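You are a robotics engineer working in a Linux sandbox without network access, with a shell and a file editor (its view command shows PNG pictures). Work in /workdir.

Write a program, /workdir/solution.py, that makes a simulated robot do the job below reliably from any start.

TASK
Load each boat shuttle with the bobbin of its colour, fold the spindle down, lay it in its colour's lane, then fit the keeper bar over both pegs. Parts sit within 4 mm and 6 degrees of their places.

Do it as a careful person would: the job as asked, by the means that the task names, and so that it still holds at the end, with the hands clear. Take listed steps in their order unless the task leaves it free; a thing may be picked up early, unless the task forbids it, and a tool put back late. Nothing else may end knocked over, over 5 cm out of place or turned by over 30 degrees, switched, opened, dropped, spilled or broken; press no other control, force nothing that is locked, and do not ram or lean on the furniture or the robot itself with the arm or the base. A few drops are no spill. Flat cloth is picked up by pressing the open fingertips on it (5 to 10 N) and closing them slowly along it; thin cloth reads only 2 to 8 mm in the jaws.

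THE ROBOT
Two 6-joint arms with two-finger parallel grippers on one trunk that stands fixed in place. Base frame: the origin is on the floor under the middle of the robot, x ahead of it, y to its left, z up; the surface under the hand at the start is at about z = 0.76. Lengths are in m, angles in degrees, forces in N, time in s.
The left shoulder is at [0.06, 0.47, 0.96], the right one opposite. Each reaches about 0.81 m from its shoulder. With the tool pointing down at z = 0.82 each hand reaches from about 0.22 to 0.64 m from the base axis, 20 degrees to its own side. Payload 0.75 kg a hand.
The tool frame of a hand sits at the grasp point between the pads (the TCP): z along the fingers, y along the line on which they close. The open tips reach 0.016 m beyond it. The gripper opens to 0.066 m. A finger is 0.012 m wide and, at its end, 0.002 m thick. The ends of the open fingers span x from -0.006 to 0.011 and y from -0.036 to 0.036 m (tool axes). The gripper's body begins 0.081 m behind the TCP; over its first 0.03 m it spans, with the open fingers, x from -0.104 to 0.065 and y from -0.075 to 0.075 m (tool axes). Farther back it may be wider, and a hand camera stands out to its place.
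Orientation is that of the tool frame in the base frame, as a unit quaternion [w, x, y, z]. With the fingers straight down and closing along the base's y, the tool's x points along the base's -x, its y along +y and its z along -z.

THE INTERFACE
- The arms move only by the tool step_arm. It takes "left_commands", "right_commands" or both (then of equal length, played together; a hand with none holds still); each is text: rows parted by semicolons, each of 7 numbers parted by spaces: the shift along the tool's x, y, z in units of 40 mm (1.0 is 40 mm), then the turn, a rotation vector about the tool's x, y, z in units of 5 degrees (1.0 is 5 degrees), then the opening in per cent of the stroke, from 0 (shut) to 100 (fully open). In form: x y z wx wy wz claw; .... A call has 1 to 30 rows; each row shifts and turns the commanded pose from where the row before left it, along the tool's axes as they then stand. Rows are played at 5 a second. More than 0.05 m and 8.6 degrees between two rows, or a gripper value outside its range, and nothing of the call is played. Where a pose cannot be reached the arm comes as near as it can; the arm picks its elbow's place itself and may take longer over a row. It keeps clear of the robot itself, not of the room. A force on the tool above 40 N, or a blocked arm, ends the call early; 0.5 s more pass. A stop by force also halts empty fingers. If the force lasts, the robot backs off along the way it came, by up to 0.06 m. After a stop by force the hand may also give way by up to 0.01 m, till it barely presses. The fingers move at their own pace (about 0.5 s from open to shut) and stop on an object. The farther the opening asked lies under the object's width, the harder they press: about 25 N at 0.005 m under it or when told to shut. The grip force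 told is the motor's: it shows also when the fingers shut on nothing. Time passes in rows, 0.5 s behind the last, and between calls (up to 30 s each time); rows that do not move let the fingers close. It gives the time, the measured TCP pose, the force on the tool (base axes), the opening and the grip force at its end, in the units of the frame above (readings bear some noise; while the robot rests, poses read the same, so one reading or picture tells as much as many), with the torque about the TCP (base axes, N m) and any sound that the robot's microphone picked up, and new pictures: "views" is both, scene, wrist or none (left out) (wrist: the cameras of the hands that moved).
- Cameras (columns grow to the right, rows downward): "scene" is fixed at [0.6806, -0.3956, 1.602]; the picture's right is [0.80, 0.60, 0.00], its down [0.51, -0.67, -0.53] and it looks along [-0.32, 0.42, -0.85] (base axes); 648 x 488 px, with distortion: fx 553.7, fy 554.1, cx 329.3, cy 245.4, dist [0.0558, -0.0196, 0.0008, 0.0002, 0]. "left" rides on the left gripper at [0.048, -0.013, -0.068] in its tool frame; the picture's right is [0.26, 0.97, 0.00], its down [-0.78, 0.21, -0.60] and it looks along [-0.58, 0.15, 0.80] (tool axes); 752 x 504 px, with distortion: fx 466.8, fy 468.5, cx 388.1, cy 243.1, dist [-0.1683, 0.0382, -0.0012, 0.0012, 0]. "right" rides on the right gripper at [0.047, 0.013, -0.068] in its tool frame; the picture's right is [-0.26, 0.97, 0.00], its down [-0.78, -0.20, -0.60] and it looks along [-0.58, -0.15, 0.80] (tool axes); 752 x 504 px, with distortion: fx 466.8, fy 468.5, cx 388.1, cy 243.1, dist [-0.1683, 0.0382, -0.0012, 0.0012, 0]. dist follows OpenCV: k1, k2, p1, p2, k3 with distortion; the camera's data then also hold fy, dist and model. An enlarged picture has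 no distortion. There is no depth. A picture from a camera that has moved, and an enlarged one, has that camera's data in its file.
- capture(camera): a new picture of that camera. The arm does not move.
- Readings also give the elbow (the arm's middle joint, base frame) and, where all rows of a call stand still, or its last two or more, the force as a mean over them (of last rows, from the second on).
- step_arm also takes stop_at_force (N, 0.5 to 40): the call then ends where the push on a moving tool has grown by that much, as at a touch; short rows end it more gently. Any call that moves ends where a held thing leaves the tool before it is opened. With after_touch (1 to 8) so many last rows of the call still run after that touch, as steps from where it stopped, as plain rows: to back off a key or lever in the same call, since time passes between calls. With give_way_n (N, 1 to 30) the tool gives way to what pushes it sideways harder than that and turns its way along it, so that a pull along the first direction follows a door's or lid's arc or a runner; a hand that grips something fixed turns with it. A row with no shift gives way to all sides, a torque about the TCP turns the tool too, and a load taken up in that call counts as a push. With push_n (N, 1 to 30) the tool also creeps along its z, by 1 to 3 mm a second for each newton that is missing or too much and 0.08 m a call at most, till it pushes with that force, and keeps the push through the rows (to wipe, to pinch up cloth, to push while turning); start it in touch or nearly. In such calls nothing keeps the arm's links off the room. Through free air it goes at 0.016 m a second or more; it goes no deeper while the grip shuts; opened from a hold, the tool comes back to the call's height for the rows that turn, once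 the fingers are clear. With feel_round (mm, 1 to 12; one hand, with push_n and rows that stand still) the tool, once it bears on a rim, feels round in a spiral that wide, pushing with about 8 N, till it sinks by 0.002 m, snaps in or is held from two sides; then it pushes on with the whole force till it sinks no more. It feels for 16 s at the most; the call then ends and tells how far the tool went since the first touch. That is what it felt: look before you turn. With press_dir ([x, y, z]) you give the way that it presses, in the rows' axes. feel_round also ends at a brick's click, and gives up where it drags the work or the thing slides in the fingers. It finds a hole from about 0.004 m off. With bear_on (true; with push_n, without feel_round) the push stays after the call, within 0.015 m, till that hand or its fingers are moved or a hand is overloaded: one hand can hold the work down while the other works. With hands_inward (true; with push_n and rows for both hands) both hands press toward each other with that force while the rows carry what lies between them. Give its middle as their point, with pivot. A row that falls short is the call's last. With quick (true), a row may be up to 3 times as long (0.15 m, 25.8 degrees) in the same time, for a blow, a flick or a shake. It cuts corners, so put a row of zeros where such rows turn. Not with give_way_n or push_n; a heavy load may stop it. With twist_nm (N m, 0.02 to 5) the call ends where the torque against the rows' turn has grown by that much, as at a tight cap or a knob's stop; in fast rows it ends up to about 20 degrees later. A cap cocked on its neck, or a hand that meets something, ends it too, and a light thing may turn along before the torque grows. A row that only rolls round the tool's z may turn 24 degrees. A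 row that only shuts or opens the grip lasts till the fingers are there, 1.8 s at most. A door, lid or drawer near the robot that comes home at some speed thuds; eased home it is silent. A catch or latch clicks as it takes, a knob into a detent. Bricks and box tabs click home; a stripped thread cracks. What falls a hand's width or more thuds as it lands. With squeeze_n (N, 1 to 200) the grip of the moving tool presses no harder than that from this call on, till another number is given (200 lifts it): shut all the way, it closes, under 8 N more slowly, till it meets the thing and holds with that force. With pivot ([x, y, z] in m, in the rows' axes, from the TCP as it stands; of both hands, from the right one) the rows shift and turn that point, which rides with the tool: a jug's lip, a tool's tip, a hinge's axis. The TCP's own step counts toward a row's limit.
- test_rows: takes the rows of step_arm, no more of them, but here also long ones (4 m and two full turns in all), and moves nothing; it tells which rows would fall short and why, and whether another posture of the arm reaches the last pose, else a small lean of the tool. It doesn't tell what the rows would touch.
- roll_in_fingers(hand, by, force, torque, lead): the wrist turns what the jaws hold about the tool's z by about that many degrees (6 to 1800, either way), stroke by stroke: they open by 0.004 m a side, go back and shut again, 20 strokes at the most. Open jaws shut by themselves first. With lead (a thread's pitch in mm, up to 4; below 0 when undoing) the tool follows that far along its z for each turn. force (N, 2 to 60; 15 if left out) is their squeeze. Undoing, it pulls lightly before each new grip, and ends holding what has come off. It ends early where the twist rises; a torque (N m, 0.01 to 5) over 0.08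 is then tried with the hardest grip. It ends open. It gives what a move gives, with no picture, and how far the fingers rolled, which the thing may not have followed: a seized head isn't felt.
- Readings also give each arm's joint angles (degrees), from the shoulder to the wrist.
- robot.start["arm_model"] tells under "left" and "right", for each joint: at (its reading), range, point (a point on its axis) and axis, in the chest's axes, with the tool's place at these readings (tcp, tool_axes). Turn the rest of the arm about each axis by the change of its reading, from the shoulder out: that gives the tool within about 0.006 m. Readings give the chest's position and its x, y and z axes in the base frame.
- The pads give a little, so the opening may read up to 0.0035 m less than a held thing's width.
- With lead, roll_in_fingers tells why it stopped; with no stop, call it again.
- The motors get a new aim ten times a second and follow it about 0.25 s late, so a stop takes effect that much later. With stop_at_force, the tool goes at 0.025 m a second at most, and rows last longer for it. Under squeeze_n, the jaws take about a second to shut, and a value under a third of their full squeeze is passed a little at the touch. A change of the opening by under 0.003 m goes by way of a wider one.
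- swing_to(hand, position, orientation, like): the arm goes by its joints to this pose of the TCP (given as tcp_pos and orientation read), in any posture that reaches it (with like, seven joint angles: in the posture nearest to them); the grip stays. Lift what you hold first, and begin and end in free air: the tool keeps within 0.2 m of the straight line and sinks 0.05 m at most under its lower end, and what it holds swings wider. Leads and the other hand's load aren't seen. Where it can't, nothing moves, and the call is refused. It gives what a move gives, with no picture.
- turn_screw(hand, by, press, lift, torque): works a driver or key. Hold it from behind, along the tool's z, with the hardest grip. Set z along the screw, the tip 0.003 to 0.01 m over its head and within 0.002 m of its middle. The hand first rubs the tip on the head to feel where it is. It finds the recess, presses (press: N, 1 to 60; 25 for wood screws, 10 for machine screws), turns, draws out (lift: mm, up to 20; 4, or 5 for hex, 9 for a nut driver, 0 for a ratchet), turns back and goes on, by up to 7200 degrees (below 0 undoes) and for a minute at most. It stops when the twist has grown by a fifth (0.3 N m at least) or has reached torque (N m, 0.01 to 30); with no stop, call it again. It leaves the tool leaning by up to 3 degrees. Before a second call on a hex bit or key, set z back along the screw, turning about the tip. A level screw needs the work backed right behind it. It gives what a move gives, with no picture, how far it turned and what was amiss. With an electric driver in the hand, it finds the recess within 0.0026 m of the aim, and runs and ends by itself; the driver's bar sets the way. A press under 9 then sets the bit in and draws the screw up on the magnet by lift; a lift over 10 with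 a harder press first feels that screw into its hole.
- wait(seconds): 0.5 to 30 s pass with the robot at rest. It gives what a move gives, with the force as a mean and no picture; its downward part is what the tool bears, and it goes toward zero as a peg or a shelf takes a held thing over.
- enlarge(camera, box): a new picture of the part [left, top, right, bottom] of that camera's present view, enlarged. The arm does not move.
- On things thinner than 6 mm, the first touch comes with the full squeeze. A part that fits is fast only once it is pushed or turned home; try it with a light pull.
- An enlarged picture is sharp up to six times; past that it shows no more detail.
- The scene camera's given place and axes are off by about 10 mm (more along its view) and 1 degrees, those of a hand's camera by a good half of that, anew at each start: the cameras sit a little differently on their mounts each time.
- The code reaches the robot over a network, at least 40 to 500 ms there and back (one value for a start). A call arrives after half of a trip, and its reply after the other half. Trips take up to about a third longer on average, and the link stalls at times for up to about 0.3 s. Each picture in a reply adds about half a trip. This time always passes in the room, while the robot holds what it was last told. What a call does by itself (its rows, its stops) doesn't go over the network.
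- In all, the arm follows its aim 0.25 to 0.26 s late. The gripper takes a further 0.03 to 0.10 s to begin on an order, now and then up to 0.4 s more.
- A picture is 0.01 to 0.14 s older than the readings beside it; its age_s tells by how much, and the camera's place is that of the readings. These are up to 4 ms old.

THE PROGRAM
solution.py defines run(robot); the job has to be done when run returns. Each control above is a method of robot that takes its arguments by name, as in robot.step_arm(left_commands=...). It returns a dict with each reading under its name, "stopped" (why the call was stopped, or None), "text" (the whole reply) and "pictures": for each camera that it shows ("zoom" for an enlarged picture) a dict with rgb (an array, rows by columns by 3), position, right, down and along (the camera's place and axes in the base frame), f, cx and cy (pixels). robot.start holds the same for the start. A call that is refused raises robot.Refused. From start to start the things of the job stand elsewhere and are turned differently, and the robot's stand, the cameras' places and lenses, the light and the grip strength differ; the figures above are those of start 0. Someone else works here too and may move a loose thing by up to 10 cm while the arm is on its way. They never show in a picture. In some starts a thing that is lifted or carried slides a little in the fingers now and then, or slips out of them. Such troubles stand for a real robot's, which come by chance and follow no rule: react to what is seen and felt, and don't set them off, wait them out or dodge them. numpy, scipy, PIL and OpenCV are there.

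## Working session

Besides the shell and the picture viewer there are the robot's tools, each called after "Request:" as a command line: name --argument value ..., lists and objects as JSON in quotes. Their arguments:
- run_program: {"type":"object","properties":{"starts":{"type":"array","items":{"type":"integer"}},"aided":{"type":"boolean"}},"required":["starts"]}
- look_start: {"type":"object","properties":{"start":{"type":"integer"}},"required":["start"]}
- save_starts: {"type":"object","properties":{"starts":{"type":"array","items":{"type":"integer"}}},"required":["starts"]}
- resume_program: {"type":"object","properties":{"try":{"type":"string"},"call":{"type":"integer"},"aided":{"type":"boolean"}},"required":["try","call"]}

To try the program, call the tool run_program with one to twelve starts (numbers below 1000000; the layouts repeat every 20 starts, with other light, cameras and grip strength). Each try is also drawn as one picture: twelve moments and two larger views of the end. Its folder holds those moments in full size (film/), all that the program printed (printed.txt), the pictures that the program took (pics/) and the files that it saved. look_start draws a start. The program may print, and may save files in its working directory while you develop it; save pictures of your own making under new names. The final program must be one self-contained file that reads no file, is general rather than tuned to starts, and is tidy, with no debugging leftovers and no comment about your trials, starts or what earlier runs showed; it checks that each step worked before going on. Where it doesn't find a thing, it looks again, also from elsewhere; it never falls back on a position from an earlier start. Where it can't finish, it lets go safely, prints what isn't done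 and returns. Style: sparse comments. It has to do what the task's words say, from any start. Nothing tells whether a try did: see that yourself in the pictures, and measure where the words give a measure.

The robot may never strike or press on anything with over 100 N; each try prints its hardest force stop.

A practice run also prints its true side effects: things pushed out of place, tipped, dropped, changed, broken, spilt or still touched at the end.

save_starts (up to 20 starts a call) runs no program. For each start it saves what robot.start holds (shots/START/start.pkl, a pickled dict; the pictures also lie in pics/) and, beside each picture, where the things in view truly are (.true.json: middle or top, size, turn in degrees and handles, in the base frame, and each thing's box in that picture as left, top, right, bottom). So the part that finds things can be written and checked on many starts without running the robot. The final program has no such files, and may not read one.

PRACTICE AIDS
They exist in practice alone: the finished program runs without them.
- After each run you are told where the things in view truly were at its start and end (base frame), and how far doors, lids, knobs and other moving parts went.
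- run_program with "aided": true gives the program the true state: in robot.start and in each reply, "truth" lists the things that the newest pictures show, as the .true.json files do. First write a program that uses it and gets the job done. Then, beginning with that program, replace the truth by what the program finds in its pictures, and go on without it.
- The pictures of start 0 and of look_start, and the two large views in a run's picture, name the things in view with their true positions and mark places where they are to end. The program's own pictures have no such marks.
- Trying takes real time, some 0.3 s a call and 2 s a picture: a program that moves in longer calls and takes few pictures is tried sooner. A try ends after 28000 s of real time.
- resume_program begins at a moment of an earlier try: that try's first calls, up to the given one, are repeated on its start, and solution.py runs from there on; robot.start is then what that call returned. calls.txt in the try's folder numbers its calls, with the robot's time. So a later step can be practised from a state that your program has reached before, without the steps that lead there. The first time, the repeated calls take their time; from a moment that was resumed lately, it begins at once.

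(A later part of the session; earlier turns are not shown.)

View /workdir/v/a.png

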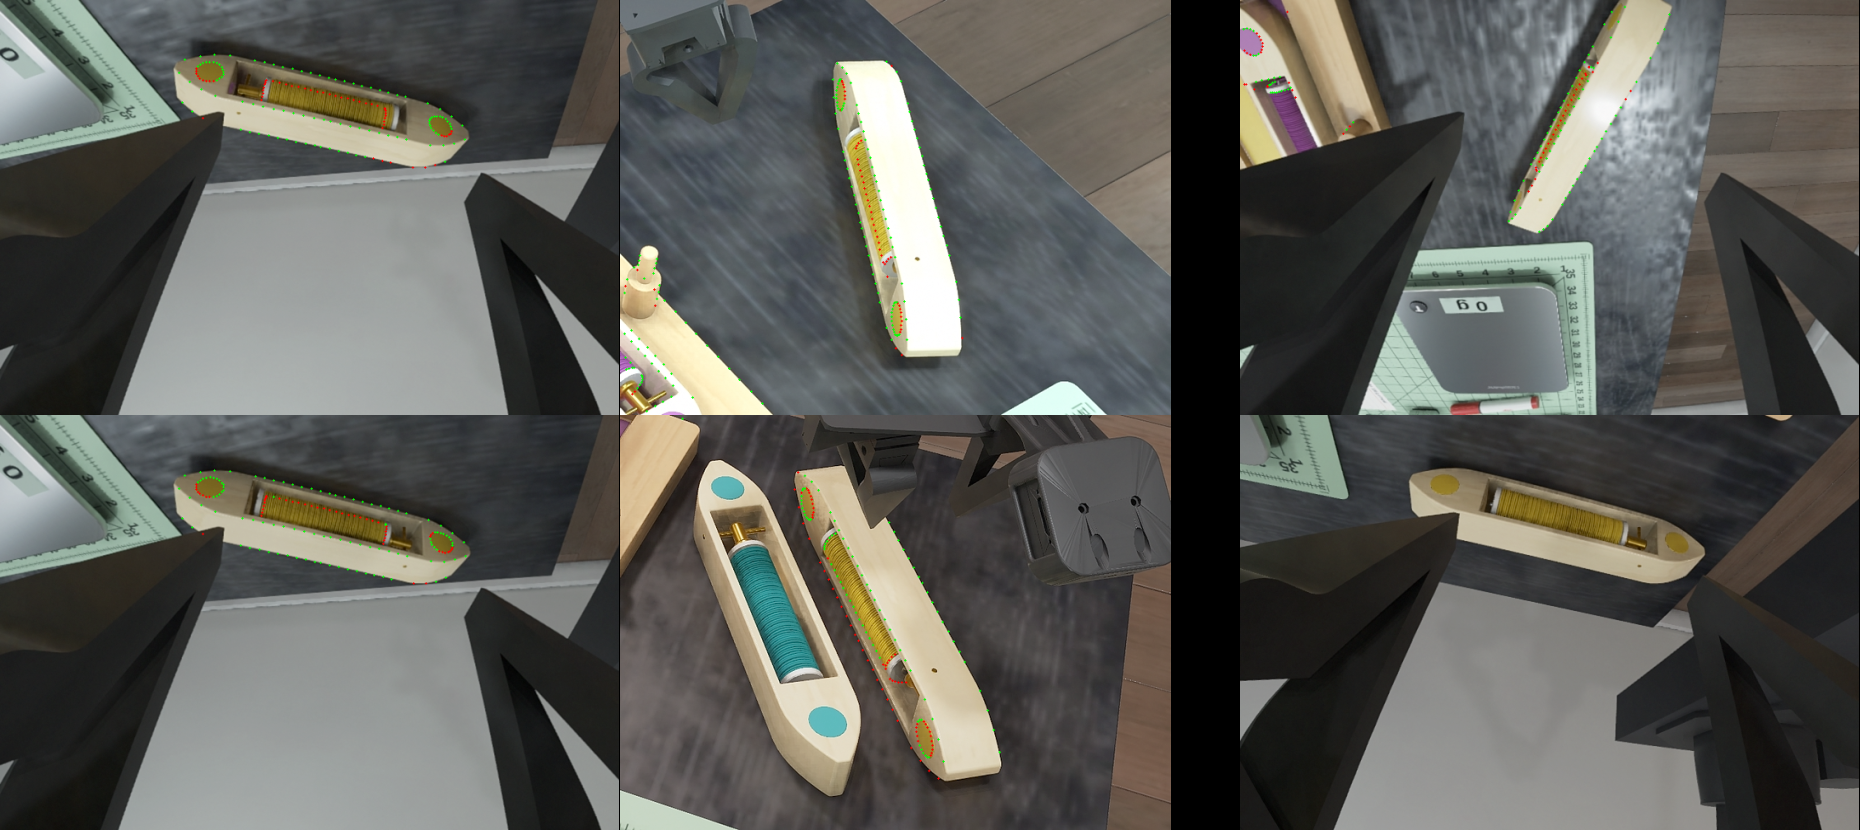

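```bash
cd /workdir; cat mk.sh; ls dev; ls runs | tail -20
```

```text
#!/bin/sh
# mk.sh [final]
cd /workdir
if [ "$1" = final ]; then cat dev/p[0-9]_*.py | grep -v '^ *note(' > solution.py; else cat dev/p[0-9]_*.py dev/dbg.py $1 > solution.py; fi
python3 -m py_compile solution.py && wc -l solution.py
__pycache__
all.py
arm1.py
arm2.py
arm3.py
b1.py
b2.py
cal1.py
cal2.py
ctl.py
dbg.py
e1.py
e2.py
e3.py
e4.py
e5.py
e6.py
e7.py
ed.py
fing.pkl
fing.py
fing2.py
fit1.pkl
fit2.pkl
geo.pkl
hsv.py
lag1.py
lib.py
load.py
mont.py
mv.py
mv2.py
off.py
off1.py
off2.py
old1
p1_base.py
p2_parts.py
p3_view.py
p4_arm.py
p5_world.py
p6_plan.py
p7_job.py
p8_steps.py
plot.py
rect.py
replay.py
resume.py
slide.py
slide2.py
sm.sh
stress.py
t1.py
t10.py
t11.py
t12.py
t13.py
t14.py
t15.py
t16.py
t17.py
t18.py
t19.py
t2.py
t20.py
t21.py
t22.py
t23.py
t24.py
t25.py
t26.py
t27.py
t28.py
t3.py
t4.py
t5.py
t6.py
t7.py
t8.py
t9.py
topple.py
x1.py
x2.py
x3.py
x4.py
xlib.py
028_start133
028_start134
028_start135
028_start136
028_start137
028_start141
029_start118
029_start133
029_start142
029_start143
029_start144
029_start145
029_start146
029_start147
029_start148
029_start149
030_start143
030_start150
030_start152
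030_start155
```

```bash
cd /workdir; cat dev/p1_base.py dev/p2_parts.py dev/p3_view.py
```

```text
"""Loads three boat shuttles, lays them in their lanes and fits the keeper bar.

One Kalman filter holds the calibration of arms and cameras and the pose of every
part. It is fed by fitting the parts' edges to the pictures.
"""
import itertools
from collections import Counter, namedtuple
from contextlib import suppress

import cv2
import numpy as np
from scipy.linalg import block_diag
from scipy.ndimage import gaussian_filter1d
from scipy.spatial import ConvexHull
from scipy.spatial.transform import Rotation

MM = 1e-3
DEG = np.pi / 180
TABLE = 0.76
TRIES = 6
X, Y, Z = np.eye(3)
DICE = np.random.default_rng(0)


class Setback(Exception):
    """A step did not work."""


# ---------------------------------------------------------------- geometry

def turn(vector):
    return cv2.Rodrigues(np.asarray(vector, float))[0]


def turn_vector(rotation):
    return Rotation.from_matrix(rotation).as_rotvec()


def frame(position=(0, 0, 0), rotation=np.eye(3)):
    pose = np.eye(4)
    pose[:3, :3], pose[:3, 3] = rotation, position
    return pose


def shift(x=0.0, y=0.0, z=0.0):
    return frame(np.array([x, y, z]) * MM)


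def spin(vector):
    return frame(rotation=turn(vector))


def twists(sixes):
    """Poses reached by screw motions, each given as shift and turn."""
    shifts, turns = sixes[:, :3], sixes[:, 3:]
    angles = length(turns)[:, None] + 1e-4
    swept = np.cross(turns, shifts)
    poses = np.tile(np.eye(4), (len(sixes), 1, 1))
    poses[:, :3, :3] = Rotation.from_rotvec(turns).as_matrix()
    poses[:, :3, 3] = (shifts + swept * (1 - np.cos(angles)) / angles ** 2
                       + np.cross(turns, swept) * (angles - np.sin(angles)) / angles ** 3)
    return poses


def twist(six):
    return twists(six[None])[0]


def untwist(pose):
    turns = turn_vector(pose[:3, :3])
    swept = np.cross(turns, pose[:3, 3])
    return np.r_[pose[:3, 3] - swept / 2 + np.cross(turns, swept) / 12, turns]


def inverse(pose):
    return frame(-pose[:3, :3].T @ pose[:3, 3], pose[:3, :3].T)


def adjoint(pose):
    rotation = pose[:3, :3]
    return np.block([[rotation, np.cross(pose[:3, 3], rotation.T).T], [np.zeros((3, 3)), rotation]])


def carry(pose, points):
    return np.asarray(points) @ pose[:3, :3].T + pose[:3, 3]


def gap(goal, pose):
    """Shift and turn, in the base axes, that lead from pose to goal."""
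    return np.r_[goal[:3, 3] - pose[:3, 3], turn_vector(goal[:3, :3] @ pose[:3, :3].T)]


def raised(pose, height):
    return shift(z=height) @ pose


def length(vectors):
    return np.linalg.norm(vectors, axis=-1)


def unit(vectors):
    return vectors / (length(vectors)[..., None] + 1e-12)


def heading(vector):
    return np.arctan2(vector[1], vector[0])


def pointing(azimuth, tilt=0.0):
    """Tool axes for fingers that point down and lean by tilt towards the azimuth."""
    return spin(Z * azimuth) @ spin(-Y * tilt) @ spin(Y * np.pi)


def doubt(shifts, turns):
    """Covariance of a pose from its spreads in mm and degrees."""
    return np.diag(np.r_[np.ones(3) * shifts * MM, np.ones(3) * turns * DEG] ** 2)


def seen_from(pose, spread):
    """The covariance of a frame, for another that rides on it at pose."""
    return adjoint(inverse(pose)) @ spread @ adjoint(inverse(pose)).T


def ramp(values, zero, one):
    return np.clip((values - zero) / (one - zero), 0, 1)


# ---------------------------------------------------------------- convex solids of eight corners

FACES = [(0, 1, 2), (4, 5, 6), (0, 1, 4), (2, 3, 6), (0, 2, 4), (1, 3, 5)]
NOTHING = np.zeros((0, 8, 3))


def wedge(low, high):
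    """Solid between two level rectangles, each (x0, x1, y0, y1, z) in mm."""
    return np.array([(end[i], end[2 + j], end[4]) for i in (0, 1) for j in (0, 1) for end in (low, high)]) * MM


def block(x0, x1, y0, y1, z0, z1):
    return wedge((x0, x1, y0, y1, z0), (x0, x1, y0, y1, z1))


def taper(x0, half0, x1, half1, height):
    return np.array([(x, side * half, z) for x, half in ((x0, half0), (x1, half1)) for side in (-1, 1) for z in (0, height)]) * MM


def post(x, radius, z0, z1):
    return block(x - radius, x + radius, -radius, radius, z0, z1)


def planes(solids):
    a, b, c = np.moveaxis(solids[:, FACES], 2, 0)
    normals = unit(np.cross(b - a, c - a))
    normals *= np.sign(np.sum((a - solids.mean(1, keepdims=True)) * normals, -1, keepdims=True))
    return normals, np.sum(normals * a, -1)


def skin(solids, step=9 * MM):
    """Points all over the surfaces of the solids."""
    points = []
    for solid in solids:
        marks = [np.linspace(0, 1, int(length(solid[k] - solid[0]) / step) + 2) for k in (4, 2, 1)]
        grid = np.array(list(itertools.product(*marks)))
        grid = grid[((grid == 0) | (grid == 1)).any(1)]
        shares = [np.where(corner, grid, 1 - grid).prod(1) for corner in itertools.product((0, 1), repeat=3)]
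        points.append(np.transpose(shares) @ solid)
    return np.concatenate(points)


def room(points, solids):
    """Least distance of the points from the solids; below zero if one is inside."""
    normals, offsets = planes(solids)
    heights = (points @ normals.reshape(-1, 3).T - offsets.ravel()).reshape(len(points), len(solids), 6)
    return heights.max(2).min(initial=1.0)


def hidden(eye, points, solids):
    normals, offsets = planes(solids)
    rays = points - eye
    rates = (rays @ normals.reshape(-1, 3).T).reshape(len(points), len(solids), 6) + 1e-12
    meets = (offsets - normals @ eye) / rates
    enters = np.where(rates < 0, meets, 0).max(2)
    leaves = np.minimum(np.where(rates > 0, meets, 1).min(2), 1 - MM / length(rays)[:, None])
    return (enters < leaves).any(1)


# ---------------------------------------------------------------- the filter

class Belief:
    """Joint covariance of all estimated frames."""

    def __init__(self):
        self.nodes = []
        self.covariance = np.zeros((0, 0))

    def enrol(self, node, spread):
        self.nodes.append(node)
        self.covariance = block_diag(self.covariance, spread)
        return slice(len(self.covariance) - 6, len(self.covariance))

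    def relation(self, node, origin):
        """Pose of node seen from origin, and its change (in node's axes) with the state."""
        if origin is None:
            return node.pose, adjoint(inverse(node.pose)) @ node.sway()
        return inverse(origin.pose) @ node.pose, adjoint(inverse(node.pose)) @ (node.sway() - origin.sway())

    def spread(self, node, origin):
        change = self.relation(node, origin)[1]
        return change @ self.covariance @ change.T

    def surprise(self, node, origin, seen, weight):
        expected, change = self.relation(node, origin)
        rows, miss = weight @ change, weight @ untwist(inverse(expected) @ seen)
        return miss @ np.linalg.solve(rows @ self.covariance @ rows.T + np.eye(6), miss)

    def observe(self, node, origin, seen, weight):
        """Iterated update with a measured pose; weight is the root of its information."""
        total = np.zeros(len(self.covariance))
        for _ in range(3):
            expected, change = self.relation(node, origin)
            rows, miss = weight @ change, weight @ untwist(inverse(expected) @ seen)
            gain = np.linalg.solve(rows @ self.covariance @ rows.T + np.eye(6), rows @ self.covariance).T
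            step = gain @ (miss + rows @ total) - total
            total += step
            for other in self.nodes:
                other.correct(step[other.slot])
        kept = np.eye(len(total)) - gain @ rows
        self.covariance = kept @ self.covariance @ kept.T + gain @ gain.T + np.diag((0.04 * total) ** 2)


class Node:
    """A frame whose place on its parent is estimated."""

    def __init__(self, belief, spread, parent=None, local=np.eye(4)):
        self.belief, self.parent, self.local = belief, parent, local
        self.slot = belief.enrol(self, spread)

    @property
    def pose(self):
        return self.local if self.parent is None else self.parent.pose @ self.local

    def sway(self):
        """Twist of this frame, in the base axes, per unit of each state."""
        change = np.zeros((6, len(self.belief.covariance))) if self.parent is None else self.parent.sway()
        change[:, self.slot] += self.own_sway()
        return change

    def own_sway(self):
        return adjoint(self.pose)

    def correct(self, error):
        self.local = self.local @ twist(error)

    def loosen(self, spread):
        self.belief.covariance[self.slot, self.slot] += spread

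    def reset(self, parent, local, spread):
        self.parent, self.local = parent, local
        self.belief.covariance[self.slot] = self.belief.covariance[:, self.slot] = 0
        self.loosen(spread)

    def attach(self, parent, spread):
        """From now on the frame rides on parent."""
        mapping = np.eye(len(self.belief.covariance))
        self.local, mapping[self.slot] = self.belief.relation(self, parent)
        self.belief.covariance = mapping @ self.belief.covariance @ mapping.T
        self.parent = parent
        self.loosen(spread)

    def rides_on(self, node):
        return self is node or self.parent is not None and self.parent.rides_on(node)


# ---------------------------------------------------------------- the parts, in mm from the bottom centre

COLOURS = ("yellow", "teal", "purple")
HALF_TURNS = (np.eye(4), spin(Z * np.pi))
CONTRASTS = {"teal": (-1, .5, .5), "purple": (.4, -1, .6), "yellow": (.3, .7, -1),
             "dark": (-.33, -.34, -.33), "white": (.1, .1, .8), "any": (0, 0, 0), "hole": (-.33, -.34, -.33)}


def ring(x, z, radius, count=24):
    angles = np.arange(count) * 2 * np.pi / count
    normals = np.c_[np.cos(angles), np.sin(angles), np.zeros(count)]
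    return np.array([x, 0, z]) + radius * normals, normals, np.cross(Z, normals)


def border(centre, half_x, half_y, step=5, corner=2):
    points, normals = [], []
    for normal, distance, half in ((X, half_x, half_y), (-X, half_x, half_y), (Y, half_y, half_x), (-Y, half_y, half_x)):
        count = max(1, round(2 * (half - corner) / step))
        places = ((np.arange(count) + 0.5) / count * 2 - 1) * (half - corner)
        points.append(centre + normal * distance + np.outer(places, np.cross(Z, normal)))
        normals.append(np.tile(normal, (count, 1)))
    normals = np.concatenate(normals)
    return np.concatenate(points), normals, np.cross(Z, normals)


def flanks(x, radius, z0, z1, count, eye):
    """Outline of an upright rod as seen from the eye."""
    towards = (eye - X * x) * (1, 1, 0)
    share = min(radius / length(towards), 0.99)
    sides = [side * np.cross(Z, unit(towards)) * np.sqrt(1 - share ** 2) + unit(towards) * share for side in (1, -1)]
    normals = np.repeat(sides, count, 0)
    heights = np.tile(np.linspace(z0, z1, count), 2)
    return X * x + np.outer(heights, Z) + radius * normals, normals, np.tile(Z, (2 * count, 1))


def facing(edge, eye):
    return np.sum(unit(eye - edge[0]) * edge[1], 1)


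def lattice(xs, ys, zs):
    return np.array(list(itertools.product(xs, ys, zs)), float).reshape(-1, 3)


def pinch(x, depth, azimuth, tilt):
    """Grasp whose fingertips reach down to the given height on the part's middle line."""
    return shift(x, 0, depth + 6 * abs(np.sin(tilt * DEG))) @ pointing(azimuth * DEG, tilt * DEG) @ shift(z=-16)


class Part(Node):
    """edges(eye) yields (edge, what is stronger inside it, which of its points show);
    probes() yields (points, tint, weight), where a weight below zero asks for another tint;
    grasps() yields (penalty, tool pose); play is the covariance of a move that goes unnoticed.
    lying is its pose over a spot on the table, rests are those in which it may be found, and blanks bear no colour."""
    lying, blanks = np.eye(4), np.zeros((0, 3))
    rests = flips = ends = (np.eye(4),)
    quarter, quarters = 0, (0,)
    round = holed = False
    least_share = 0.6
    free_play = doubt((6, 6, 2), (2, 1, 4))

    def __init__(self, belief, colour=None):
        super().__init__(belief, doubt(0, 0))
        self.colour = colour
        self.placed, self.missed, self.losses = False, False, 0
        self.name = f"{colour or ''} {type(self).__name__.lower()}".strip()
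        self.skin = skin(self.solids)
        self.play = self.free_play

    @property
    def edge_count(self):
        eye = np.array([99, 200, 600]) @ self.lying[:3, :3]
        return sum(np.broadcast_to(shown, len(edge[0])).sum() for edge, _, shown in self.edges(eye))

    @property
    def found(self):
        return self.placed and getattr(self.parent, "found", True)

    def lose(self):
        self.placed, self.losses = False, self.losses + 1

    def lookalikes(self):
        """Moves that change the picture too little for the tints to tell."""
        return []

    def without_spin(self, pose, like):
        """A round part has no turn about its axis, so that is taken from like."""
        if not self.round:
            return pose
        least = Rotation.align_vectors([pose[:3, 2]], [like[:3, 2]])[0].as_matrix()
        return frame(pose[:3, 3], least @ like[:3, :3])


class Beam(Part):
    """A long part. After a fall it may lie rolled over by some quarter turns.
    Within leeway of its seat, the rack leaves it no other way to rest than seated."""

    def rolled(self, angle):
        lift = np.abs([np.sin(angle * DEG), np.cos(angle * DEG)]) @ self.section / 2
        return shift(z=lift) @ spin(X * angle * DEG) @ shift(z=-self.section[1] / 2)

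    lying = property(lambda self: self.rolled(90 * self.quarter))
    rests = property(lambda self: [raised(self.lying, height) for height in (self.levels if self.losses else (0,))])
    flips = property(lambda self: [inverse(self.lying) @ half @ self.lying for half in HALF_TURNS])
    width = property(lambda self: self.section[self.quarter % 2])
    height = property(lambda self: self.section[1 - self.quarter % 2])
    opening = property(lambda self: max(self.width + 12, 40))

    def toppling(self):
        """Its pose on an edge, from which it falls a quarter turn back."""
        return self.rolled(90 * self.quarter - min(np.arctan2(self.width, self.height) / DEG + 10, 54))

    def grasps(self):
        bites = [8] if self.quarter else [self.bite, 8]
        for x, tilt, azimuth, bite in itertools.product((0, -26, 26, -50, 50), (0, -10, 10, -20, 20, -28), (0, 180), bites):
            yield (abs(tilt) / 3 + (x / 12) ** 2 + 15 * bites.index(bite),
                   inverse(self.lying) @ pinch(x, self.height - bite, azimuth, tilt))

    def own(self, points):
        """Points given over the spot that it lies on, in its own frame."""
        return carry(inverse(self.lying), points * MM) / MM

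    def blank_probes(self, tint, depth, margin):
        """For a plain body: probes at a depth under its top, and others by a margin beside it."""
        along, ends = np.linspace(-0.7, 0.7, 7) * self.half, np.array([-1, 1])
        inside, outside = (self.height - depth,), (self.height - 7,)
        yield self.own(np.r_[lattice(along, ends * self.width / 4, inside), lattice(ends * (self.half - 7), (-2, 2), inside)]), tint, 1
< truncated lines 400-514 >
...ze) for x in pegs for size in ((8, 17, 39), (4, 39, 59))])

    def seats(self, part):
        """Where a shuttle or the bar belongs, either way round."""
        seat = shift(self.lanes[part.colour], 0, self.floor) @ spin(Z * np.pi / 2) if part.colour else shift(z=self.shoulder)
        return [seat @ half for half in HALF_TURNS]

    def edges(self, eye):
        for colour, x in self.lanes.items():
            for y in (-100.5, 100.5):
                yield border((x, y, 17.3), 18, 2.5), colour, True
            rim = border((x, 0, 17), 19, 96.2, 8, 4)
            yield rim, "dark", facing(rim, eye) < -0.2
            felt, normals, tangents = border((x, 0, 10.3), 15.9, 93.1, 8, 5)
            covered = np.sum((eye - felt) * normals, 1) * 6.7 / max(eye[2] - 10.3, 1) - 3.1
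            yield (felt - normals * np.maximum(covered, 0)[:, None], normals, tangents), colour, True
        outline = border((0, 0, 17), 110, 104, 8, 7)
        yield outline, "any", facing(outline, eye) < -0.03
        for x in self.pegs:
            yield flanks(x, 7.9, 20, 36, 4, eye), "any", True
            yield flanks(x, 3.9, 44, 55, 4, eye), "any", True

    def probes(self):
        laid = [node.colour for node in self.belief.nodes if node.parent is self and isinstance(node, Shuttle)]
        for colour, x in self.lanes.items():
            felt, dots = lattice((x - 9, x + 9), (-85, -40, 0, 40, 85), (12,)), lattice((x - 3, x + 3), (-77, -71, 71, 77), (36,))
            yield dots if colour in laid else felt, colour, 1
            yield lattice((x - 13, x + 13), (-100.5, 100.5), (17,)), colour, 1
            yield np.r_[lattice((x - 23, x + 23), (-80, 80), (17,)), lattice((x,), (-108, 108), (17,))], colour, -1
        yield lattice((-104, -82, -28, 28, 82, 104), (-97, -45, 45, 97), (17,)), "wood", 0.7


class Bar(Beam):
    solids = np.array([block(-110, 110, -10, 10, 0, 14)])
    half, section, bite, holed = 110, (20, 14), 11, True
    levels, quarters, leeway = (0, 18, 36), (0, 1), (9, 7, 7)
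    threaded_play = doubt(0.8, (1.5, 0.4, 0.4))

    def lookalikes(self):
        heights = (0,) if self.parent is None else (-4, 0, 4)
        return [] if isinstance(self.parent, Rack) else [shift(x, 0, z) for x in (-6, -3, 0, 3, 6) for z in heights]

    def edges(self, eye):
        for x, z in itertools.product(Rack.pegs, (0, 14)):
            yield ring(x, z, 4.9, 16), "hole", unit(eye - (x, 0, z))[2] * np.sign(z - 7) > 0.2 and not isinstance(self.parent, Rack)
        for z, step, least in ((self.height - 0.2, 5, -1), (0.2, 14, 0.15)):
            points, *directions = border((0, 0, z), 110, self.width / 2, step, 4)
            edge = self.own(points), *(directions @ self.lying[:3, :3])
            yield edge, "any", facing(edge, eye) > least

    def probes(self):
        return self.blank_probes("brown", 4, 16)


# ---------------------------------------------------------------- pictures

TINTS = ("teal", "purple", "yellow", "wood", "pale", "brown", "white")


def camera_pose(picture):
    axes = np.transpose([picture["right"], picture["down"], picture["along"]])
    return frame(picture["position"], Rotation.from_matrix(axes).as_matrix())


def tint_maps(hsv, tan):
    """How well each pixel has each of the TINTS, from -1 to 1. The hulls are paler than tan, the rack's saturation."""
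    hue, saturation, value = cv2.split(hsv)
    lit = ramp(value, 0.04, 0.1)

    def tint(hues, saturations):
        return np.interp(hue, hues, (0, 1, 1, 0)) * np.interp(saturation, saturations, (0, 1, 1, 0)) * lit

    glare = ramp(value, .86, .94)
    burnt = ramp(saturation, .1, .05) * glare
    maps = (tint((155, 167, 192, 205), (.14, .26, 1, 2)),
            tint((275, 292, 330, 345), (.12, .22, 1, 2)),
            np.maximum(tint((37, 43, 60, 70), (.36, .5, 1, 2)), tint((48, 52, 62, 70), (.18, .28, 1, 2)) * glare),
            np.maximum(tint((24, 30, 50, 60), (.05, .13, .55, .7)) * ramp(value, .15, .3), burnt),
            np.maximum(tint((28, 34, 66, 80), (.02, .06, tan - .1, tan - .04)) * ramp(value, .3, .45), burnt),
            tint((5, 14, 28, 33), (.18, .3, 1, 2)),
            ramp(saturation, .25, .15) * ramp(value, .35, .5))
    return np.array([cv2.GaussianBlur(2 * m - 1, (0, 0), 1) for m in maps], np.float32)


class View:
    """A picture. Poses are given in its camera's frame."""

    def __init__(self, picture, camera, arm_solids, tan=0.35, cast=1):
        self.rgb = picture["rgb"].astype(np.float32) / 255
        self.camera = camera
        self.focal = np.array([picture["f"], picture.get("fy", picture["f"])])
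        self.centre = np.array([picture["cx"], picture["cy"]])
        self.distortion = picture.get("dist", np.zeros(5))
        self.is_close = camera.parent is not None or not np.any(self.distortion)
        self.size = np.array(self.rgb.shape[1::-1])
        balanced = np.minimum(self.rgb / cast ** (1 - 0.6 * self.rgb), 1)
        self.hsv = cv2.cvtColor(cv2.GaussianBlur(balanced, (0, 0), 0.8), cv2.COLOR_RGB2HSV)
        self.tints = tint_maps(self.hsv, tan)
        pixels = lattice(range(0, self.size[0], 12), range(0, self.size[1], 12), (0,))[:, :2]
        rays = carry(camera.pose, self.rays(pixels) * 3)
        covered = hidden(camera.pose[:3, 3], rays, arm_solids).reshape(-1, -(-self.size[1] // 12)).T
        self.tints *= 1 - cv2.resize(covered.astype(np.float32), self.size)

    def project(self, points):
        k1, k2, p1, p2, _ = self.distortion
        x, y = (np.clip(points[..., k] / np.maximum(points[..., 2], MM), -1.5, 1.5) for k in (0, 1))
        r = x * x + y * y
        gain = 1 + r * (k1 + r * k2)
        return np.stack([x * gain + 2 * p1 * x * y + p2 * (r + 2 * x * x),
                         y * gain + 2 * p2 * x * y + p1 * (r + 2 * y * y)], -1) * self.focal + self.centre

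    def rays(self, pixels):
        rays = np.c_[(pixels - self.centre) / self.focal, np.ones(len(pixels))]
        for _ in range(6):
            rays[:, :2] += (pixels - self.project(rays)) / self.focal
        return rays

    def shows(self, points):
        pixels = self.project(points)
        return (points[:, 2] > 20 * MM) & (pixels > 4).all(1) & (pixels < self.size - 5).all(1)

    def sample(self, image, points):
        columns, rows = self.project(points[self.shows(points)]).astype(int).T
        return image[rows, columns]

    def is_blank(self, points):
        return all(self.sample(self.tints[TINTS.index(colour)], points).sum() <= 0 for colour in COLOURS)

    def cast(self):
        """The colour cast, as the grey table shows it, against the light for which the tints are set."""
        table = lattice(np.linspace(0.29, 0.52, 40), np.linspace(-0.45, 0.5, 160), (TABLE,))
        colours = self.sample(self.rgb, carry(inverse(self.camera.pose), table))
        greys = colours[(colours.max(1) < 0.5) & (colours.min(1) > 0.55 * colours.max(1))]
        return np.float32(np.median([np.ones(3), *(greys / greys.mean(1, keepdims=True) / (1.03, 1, 0.97))], 0))

    def likeness(self, part, poses, solids=NOTHING):
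        """How well the tints agree with the part at each pose, up to 1; but for what the solids hide of the first."""
        groups = list(part.probes())
        if not groups:
            return np.ones(len(poses))
        points = np.concatenate([g[0] for g in groups]) * MM
        tints = np.concatenate([[TINTS.index(g[1])] * len(g[0]) for g in groups])
        weights = np.concatenate([[g[2]] * len(g[0]) for g in groups])
        axes, origins = poses[:, :3, :3], poses[:, :3, 3]
        if part.round:
            side = unit(np.cross(origins, axes[:, :, 2]))
            axes = np.stack([np.cross(side, axes[:, :, 2]), side, axes[:, :, 2]], 2)
        places = points @ axes.transpose(0, 2, 1) + origins[:, None]
        pixels = np.rint(self.project(places)).astype(int)
        inside = np.clip(pixels, 0, self.size - 1)
        values = self.tints[tints, inside[..., 1], inside[..., 0]] * (inside == pixels).all(2)
        return values @ (weights * ~hidden(np.zeros(3), places[0], solids)) / np.abs(weights).sum()

    def sift(self, part, poses, spread, count):
        """The likeliest few distinct poses, after climbing from the best of those given."""
        if not len(poses):
            return []
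        poses = poses[np.argsort(-self.likeness(part, poses))[:60]]
        for scale in (1, 0.6, 0.35, 0.2):
            steps = DICE.multivariate_normal(np.zeros(6), spread * scale ** 2, (len(poses), 40))
            steps[:, 0] = 0
            trials = poses[:, None] @ twists(steps.reshape(-1, 6)).reshape(len(poses), -1, 4, 4)
            scores = self.likeness(part, trials.reshape(-1, 4, 4)).reshape(len(poses), -1)
            poses = trials[np.arange(len(poses)), scores.argmax(1)]
        chosen = []
        for pose in poses[np.argsort(-scores.max(1))]:
            if all(length(pose[:3, 3] - other[:3, 3]) > 6 * MM for other in chosen):
                chosen.append(pose)
        return chosen[:count]

    def scatter(self, part, rest, count=25000):
        """Poses, resting like rest, that put some probe of the part on some pixel of that probe's tint.
        A lost part is sought round the place where it was lost, more widely each time."""
        groups = [g for g in part.probes() if g[2] == 1]
        eye, poses = self.camera.pose[:3, 3], [np.zeros((0, 4, 4))]
        for points, tint, _ in groups:
            rays = self.rays(DICE.permutation(np.argwhere(self.tints[TINTS.index(tint)] > 0))[:count, ::-1]) @ self.camera.pose[:3, :3].T
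            rays /= np.maximum(-rays[:, 2:], 1e-6)
            spots = (eye + rays * (eye[2] - TABLE - 20 * MM))[:, :2]
            rays = rays[(np.abs(spots - (0.48, 0.1)) < (0.25, 0.62)).all(1) & (length(spots - part.pose[:2, 3]) < (0.45 * part.losses or 2))]
            if len(rays):
                share = count // len(groups)
                trials = twists(np.outer(DICE.uniform(-np.pi, np.pi, share), np.r_[0, 0, 0, Z])) @ rest
                offsets = np.einsum("nij,nj->ni", trials[:, :3, :3], DICE.choice(points, share) * MM)
                trials[:, :3, 3] = eye + DICE.choice(rays, share) * (eye[2] - TABLE - rest[2, 3] - offsets[:, 2:]) - offsets
                poses.append(trials)
        return inverse(self.camera.pose) @ np.concatenate(poses)

    def outline(self, part, pose, solids):
        """Points, normals, tangents and contrasts of the part's edges that show, and which are of holes."""
        rows = []
        for edge, contrast, shown in part.edges(inverse(pose)[:3, 3] / MM):
            weights = np.array(CONTRASTS[contrast.split()[-1]]) * (-1 if " " in contrast else 1)
            rows.append(np.c_[edge[0] * MM, edge[1], edge[2], np.tile([*weights, contrast == "hole"], (len(edge[0]), 1))][
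                np.broadcast_to(shown, len(edge[0]))])
        rows = np.concatenate(rows)
        points = carry(pose, rows[:, :3])
        return np.split(rows[self.shows(points) & ~hidden(np.zeros(3), points, solids)], (3, 6, 9, 12), 1)

    def trace(self, pose, outline, reach):
        """Looks across each edge point for the real edge: its place, its normal and whether it is there."""
        points, normals, tangents, contrasts, _ = outline
        pixels = self.project(carry(pose, points))
        along = unit(self.project(carry(pose, points + 1e-4 * tangents)) - pixels)
        across = along[:, ::-1] * (1, -1)
        across *= np.sign(np.sum((self.project(carry(pose, points + 1e-4 * normals)) - pixels) * across, 1))[:, None]
        steps = np.arange(-reach - 3, reach + 3.01, 0.5)
        grid = (pixels[:, None, None] + steps[:, None, None] * across[:, None, None]
                + np.arange(-2, 3)[:, None] * along[:, None, None]).astype(np.float32)
        samples = cv2.remap(self.rgb, grid.reshape(len(points), -1, 2), None, cv2.INTER_CUBIC,
                            borderMode=cv2.BORDER_REPLICATE)
        slopes = -2 * gaussian_filter1d(samples.reshape(*grid.shape[:3], 3).mean(2), 1.6, axis=1, order=1)
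        strength = np.where(contrasts.any(1)[:, None], np.sum(slopes * contrasts[:, None], 2), 0.58 * length(slopes))
        peaks = (strength >= np.roll(strength, 1, 1)) & (strength > np.roll(strength, -1, 1)) & (np.abs(steps) <= reach)
        best = np.where(peaks, strength * np.exp(-0.8 * (steps / reach) ** 2), -1).argmax(1).clip(1, len(steps) - 2)
        before, peak, after = (strength[np.arange(len(points)), best + k] for k in (-1, 0, 1))
        offsets = steps[best] + 0.25 * (before - after) / np.minimum(before - 2 * peak + after, -1e-9)
        return pixels + offsets[:, None] * across, across, peaks[np.arange(len(points)), best] & (peak > 0.01)

    def fit(self, part, guess, spread, solids, span=4):
        """Pulls the part's edges onto those in the picture, from up to span mm away."""
        error, prior = np.zeros(6), np.linalg.inv(spread)
        scale = self.focal[0] * MM / max(length(guess[:3, 3]), 0.08)
        for distance in [d for d in (18, 15, 12, 10, 8, 6.5, 5, 4, 3, 2, 1.2, 0.7, 0.7) if d <= span]:
            reach = max((distance + 0.4) * scale, min(4, 1.4 + 0.85 * distance))
            pose = guess @ twist(error)
            outline = self.outline(part, pose, solids)
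            points = outline[0]
            if len(points) < 16:
                return Sighting(pose)
            pixels, across, there = self.trace(pose, outline, reach)
            for _ in range(3):
                pose = guess @ twist(error)
                misses = np.sum((pixels - self.project(carry(pose, points + 1e-5 * np.r_[[0 * X], np.eye(3)][:, None])))
                                * across, 2)
                pulls = (misses[0] - misses[1:]).T / 1e-5
                change = np.c_[pulls, np.cross(points, pulls)]
                weights = there / (1 + (misses[0] / (0.25 * reach)) ** 2) / (0.25 * reach) ** 2 * min(1, 40 / len(points))
                information = change.T @ (change * weights[:, None])
                error += np.linalg.solve(information + prior, change.T @ (weights * misses[0]) - prior @ error)
        hits = there & (np.abs(misses[0]) < 0.35 * reach)
        return Sighting(guess @ twist(error), information, hits.sum(), len(hits), hits[outline[4][:, 0] > 0])


class Sighting:
    """A fitted pose, with how many of the part's edge points were met."""

    def __init__(self, pose, information=np.zeros((6, 6)), hits=0, points=0, holes=()):
        self.pose, self.hits = pose, hits
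        self.holed = sum(holes) >= max(10, 0.6 * len(holes))
        self.share, self.score = hits / max(points, 1), hits - points / 2
        floor = doubt(0.12, 0.06) + block_diag(np.outer(*[inverse(pose)[:3, 3] * 0.002] * 2), np.zeros((3, 3)))
        values, vectors = np.linalg.eigh(np.linalg.solve(np.eye(6) + information @ floor, information))
        self.weight = np.sqrt(np.maximum(values, 0))[:, None] * vectors.T
```

```bash
cd /workdir; cat dev/topple.py; ./mk.sh dev/topple.py; cat dev/sm.sh
```

```text
# ================= dev only: rolls the last shuttle onto its deck before it is laid
_lay = Job.lay; _D = dict(done=False)
def lay(self, part):
    w = self.world
    if not _D['done'] and sum(map(w.is_seated, w.shuttles.values())) == 2:
        _D['done'] = True
        for k in range(5):
            if part.quarter == 2: break
            rest = part.rolled(90 * part.quarter + (54, 50)[part.quarter]); part.bite = 8
            spots = sorted(self.table_spots(part, rest), key=lambda spot: length(spot[:3, 3] - self.left.linkage.pivots[1]))
            self.pick(self.left, part, w.rack, inverse(w.rack.pose) @ spots[::len(spots) // 30 + 1], 40)
            self.set_down(self.left, part, self.table_spots(part, rest)); part.lose(); self.find(part); self.size_up(part); note('ROLLED to', part.quarter)
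        part.bite = 15
        return
    _lay(self, part)
Job.lay = lay
2032 solution.py
#!/bin/sh
# summary of runs: sm.sh 010
for d in /workdir/runs/$1_*; do echo "== $(basename $d) $(tail -1 $d/log.txt)"; grep -E 'SETBACK|STOPPED|REFUSED|TEXT|Error' $d/log.txt | cut -c1-170 | head -${2:-12}; done
```

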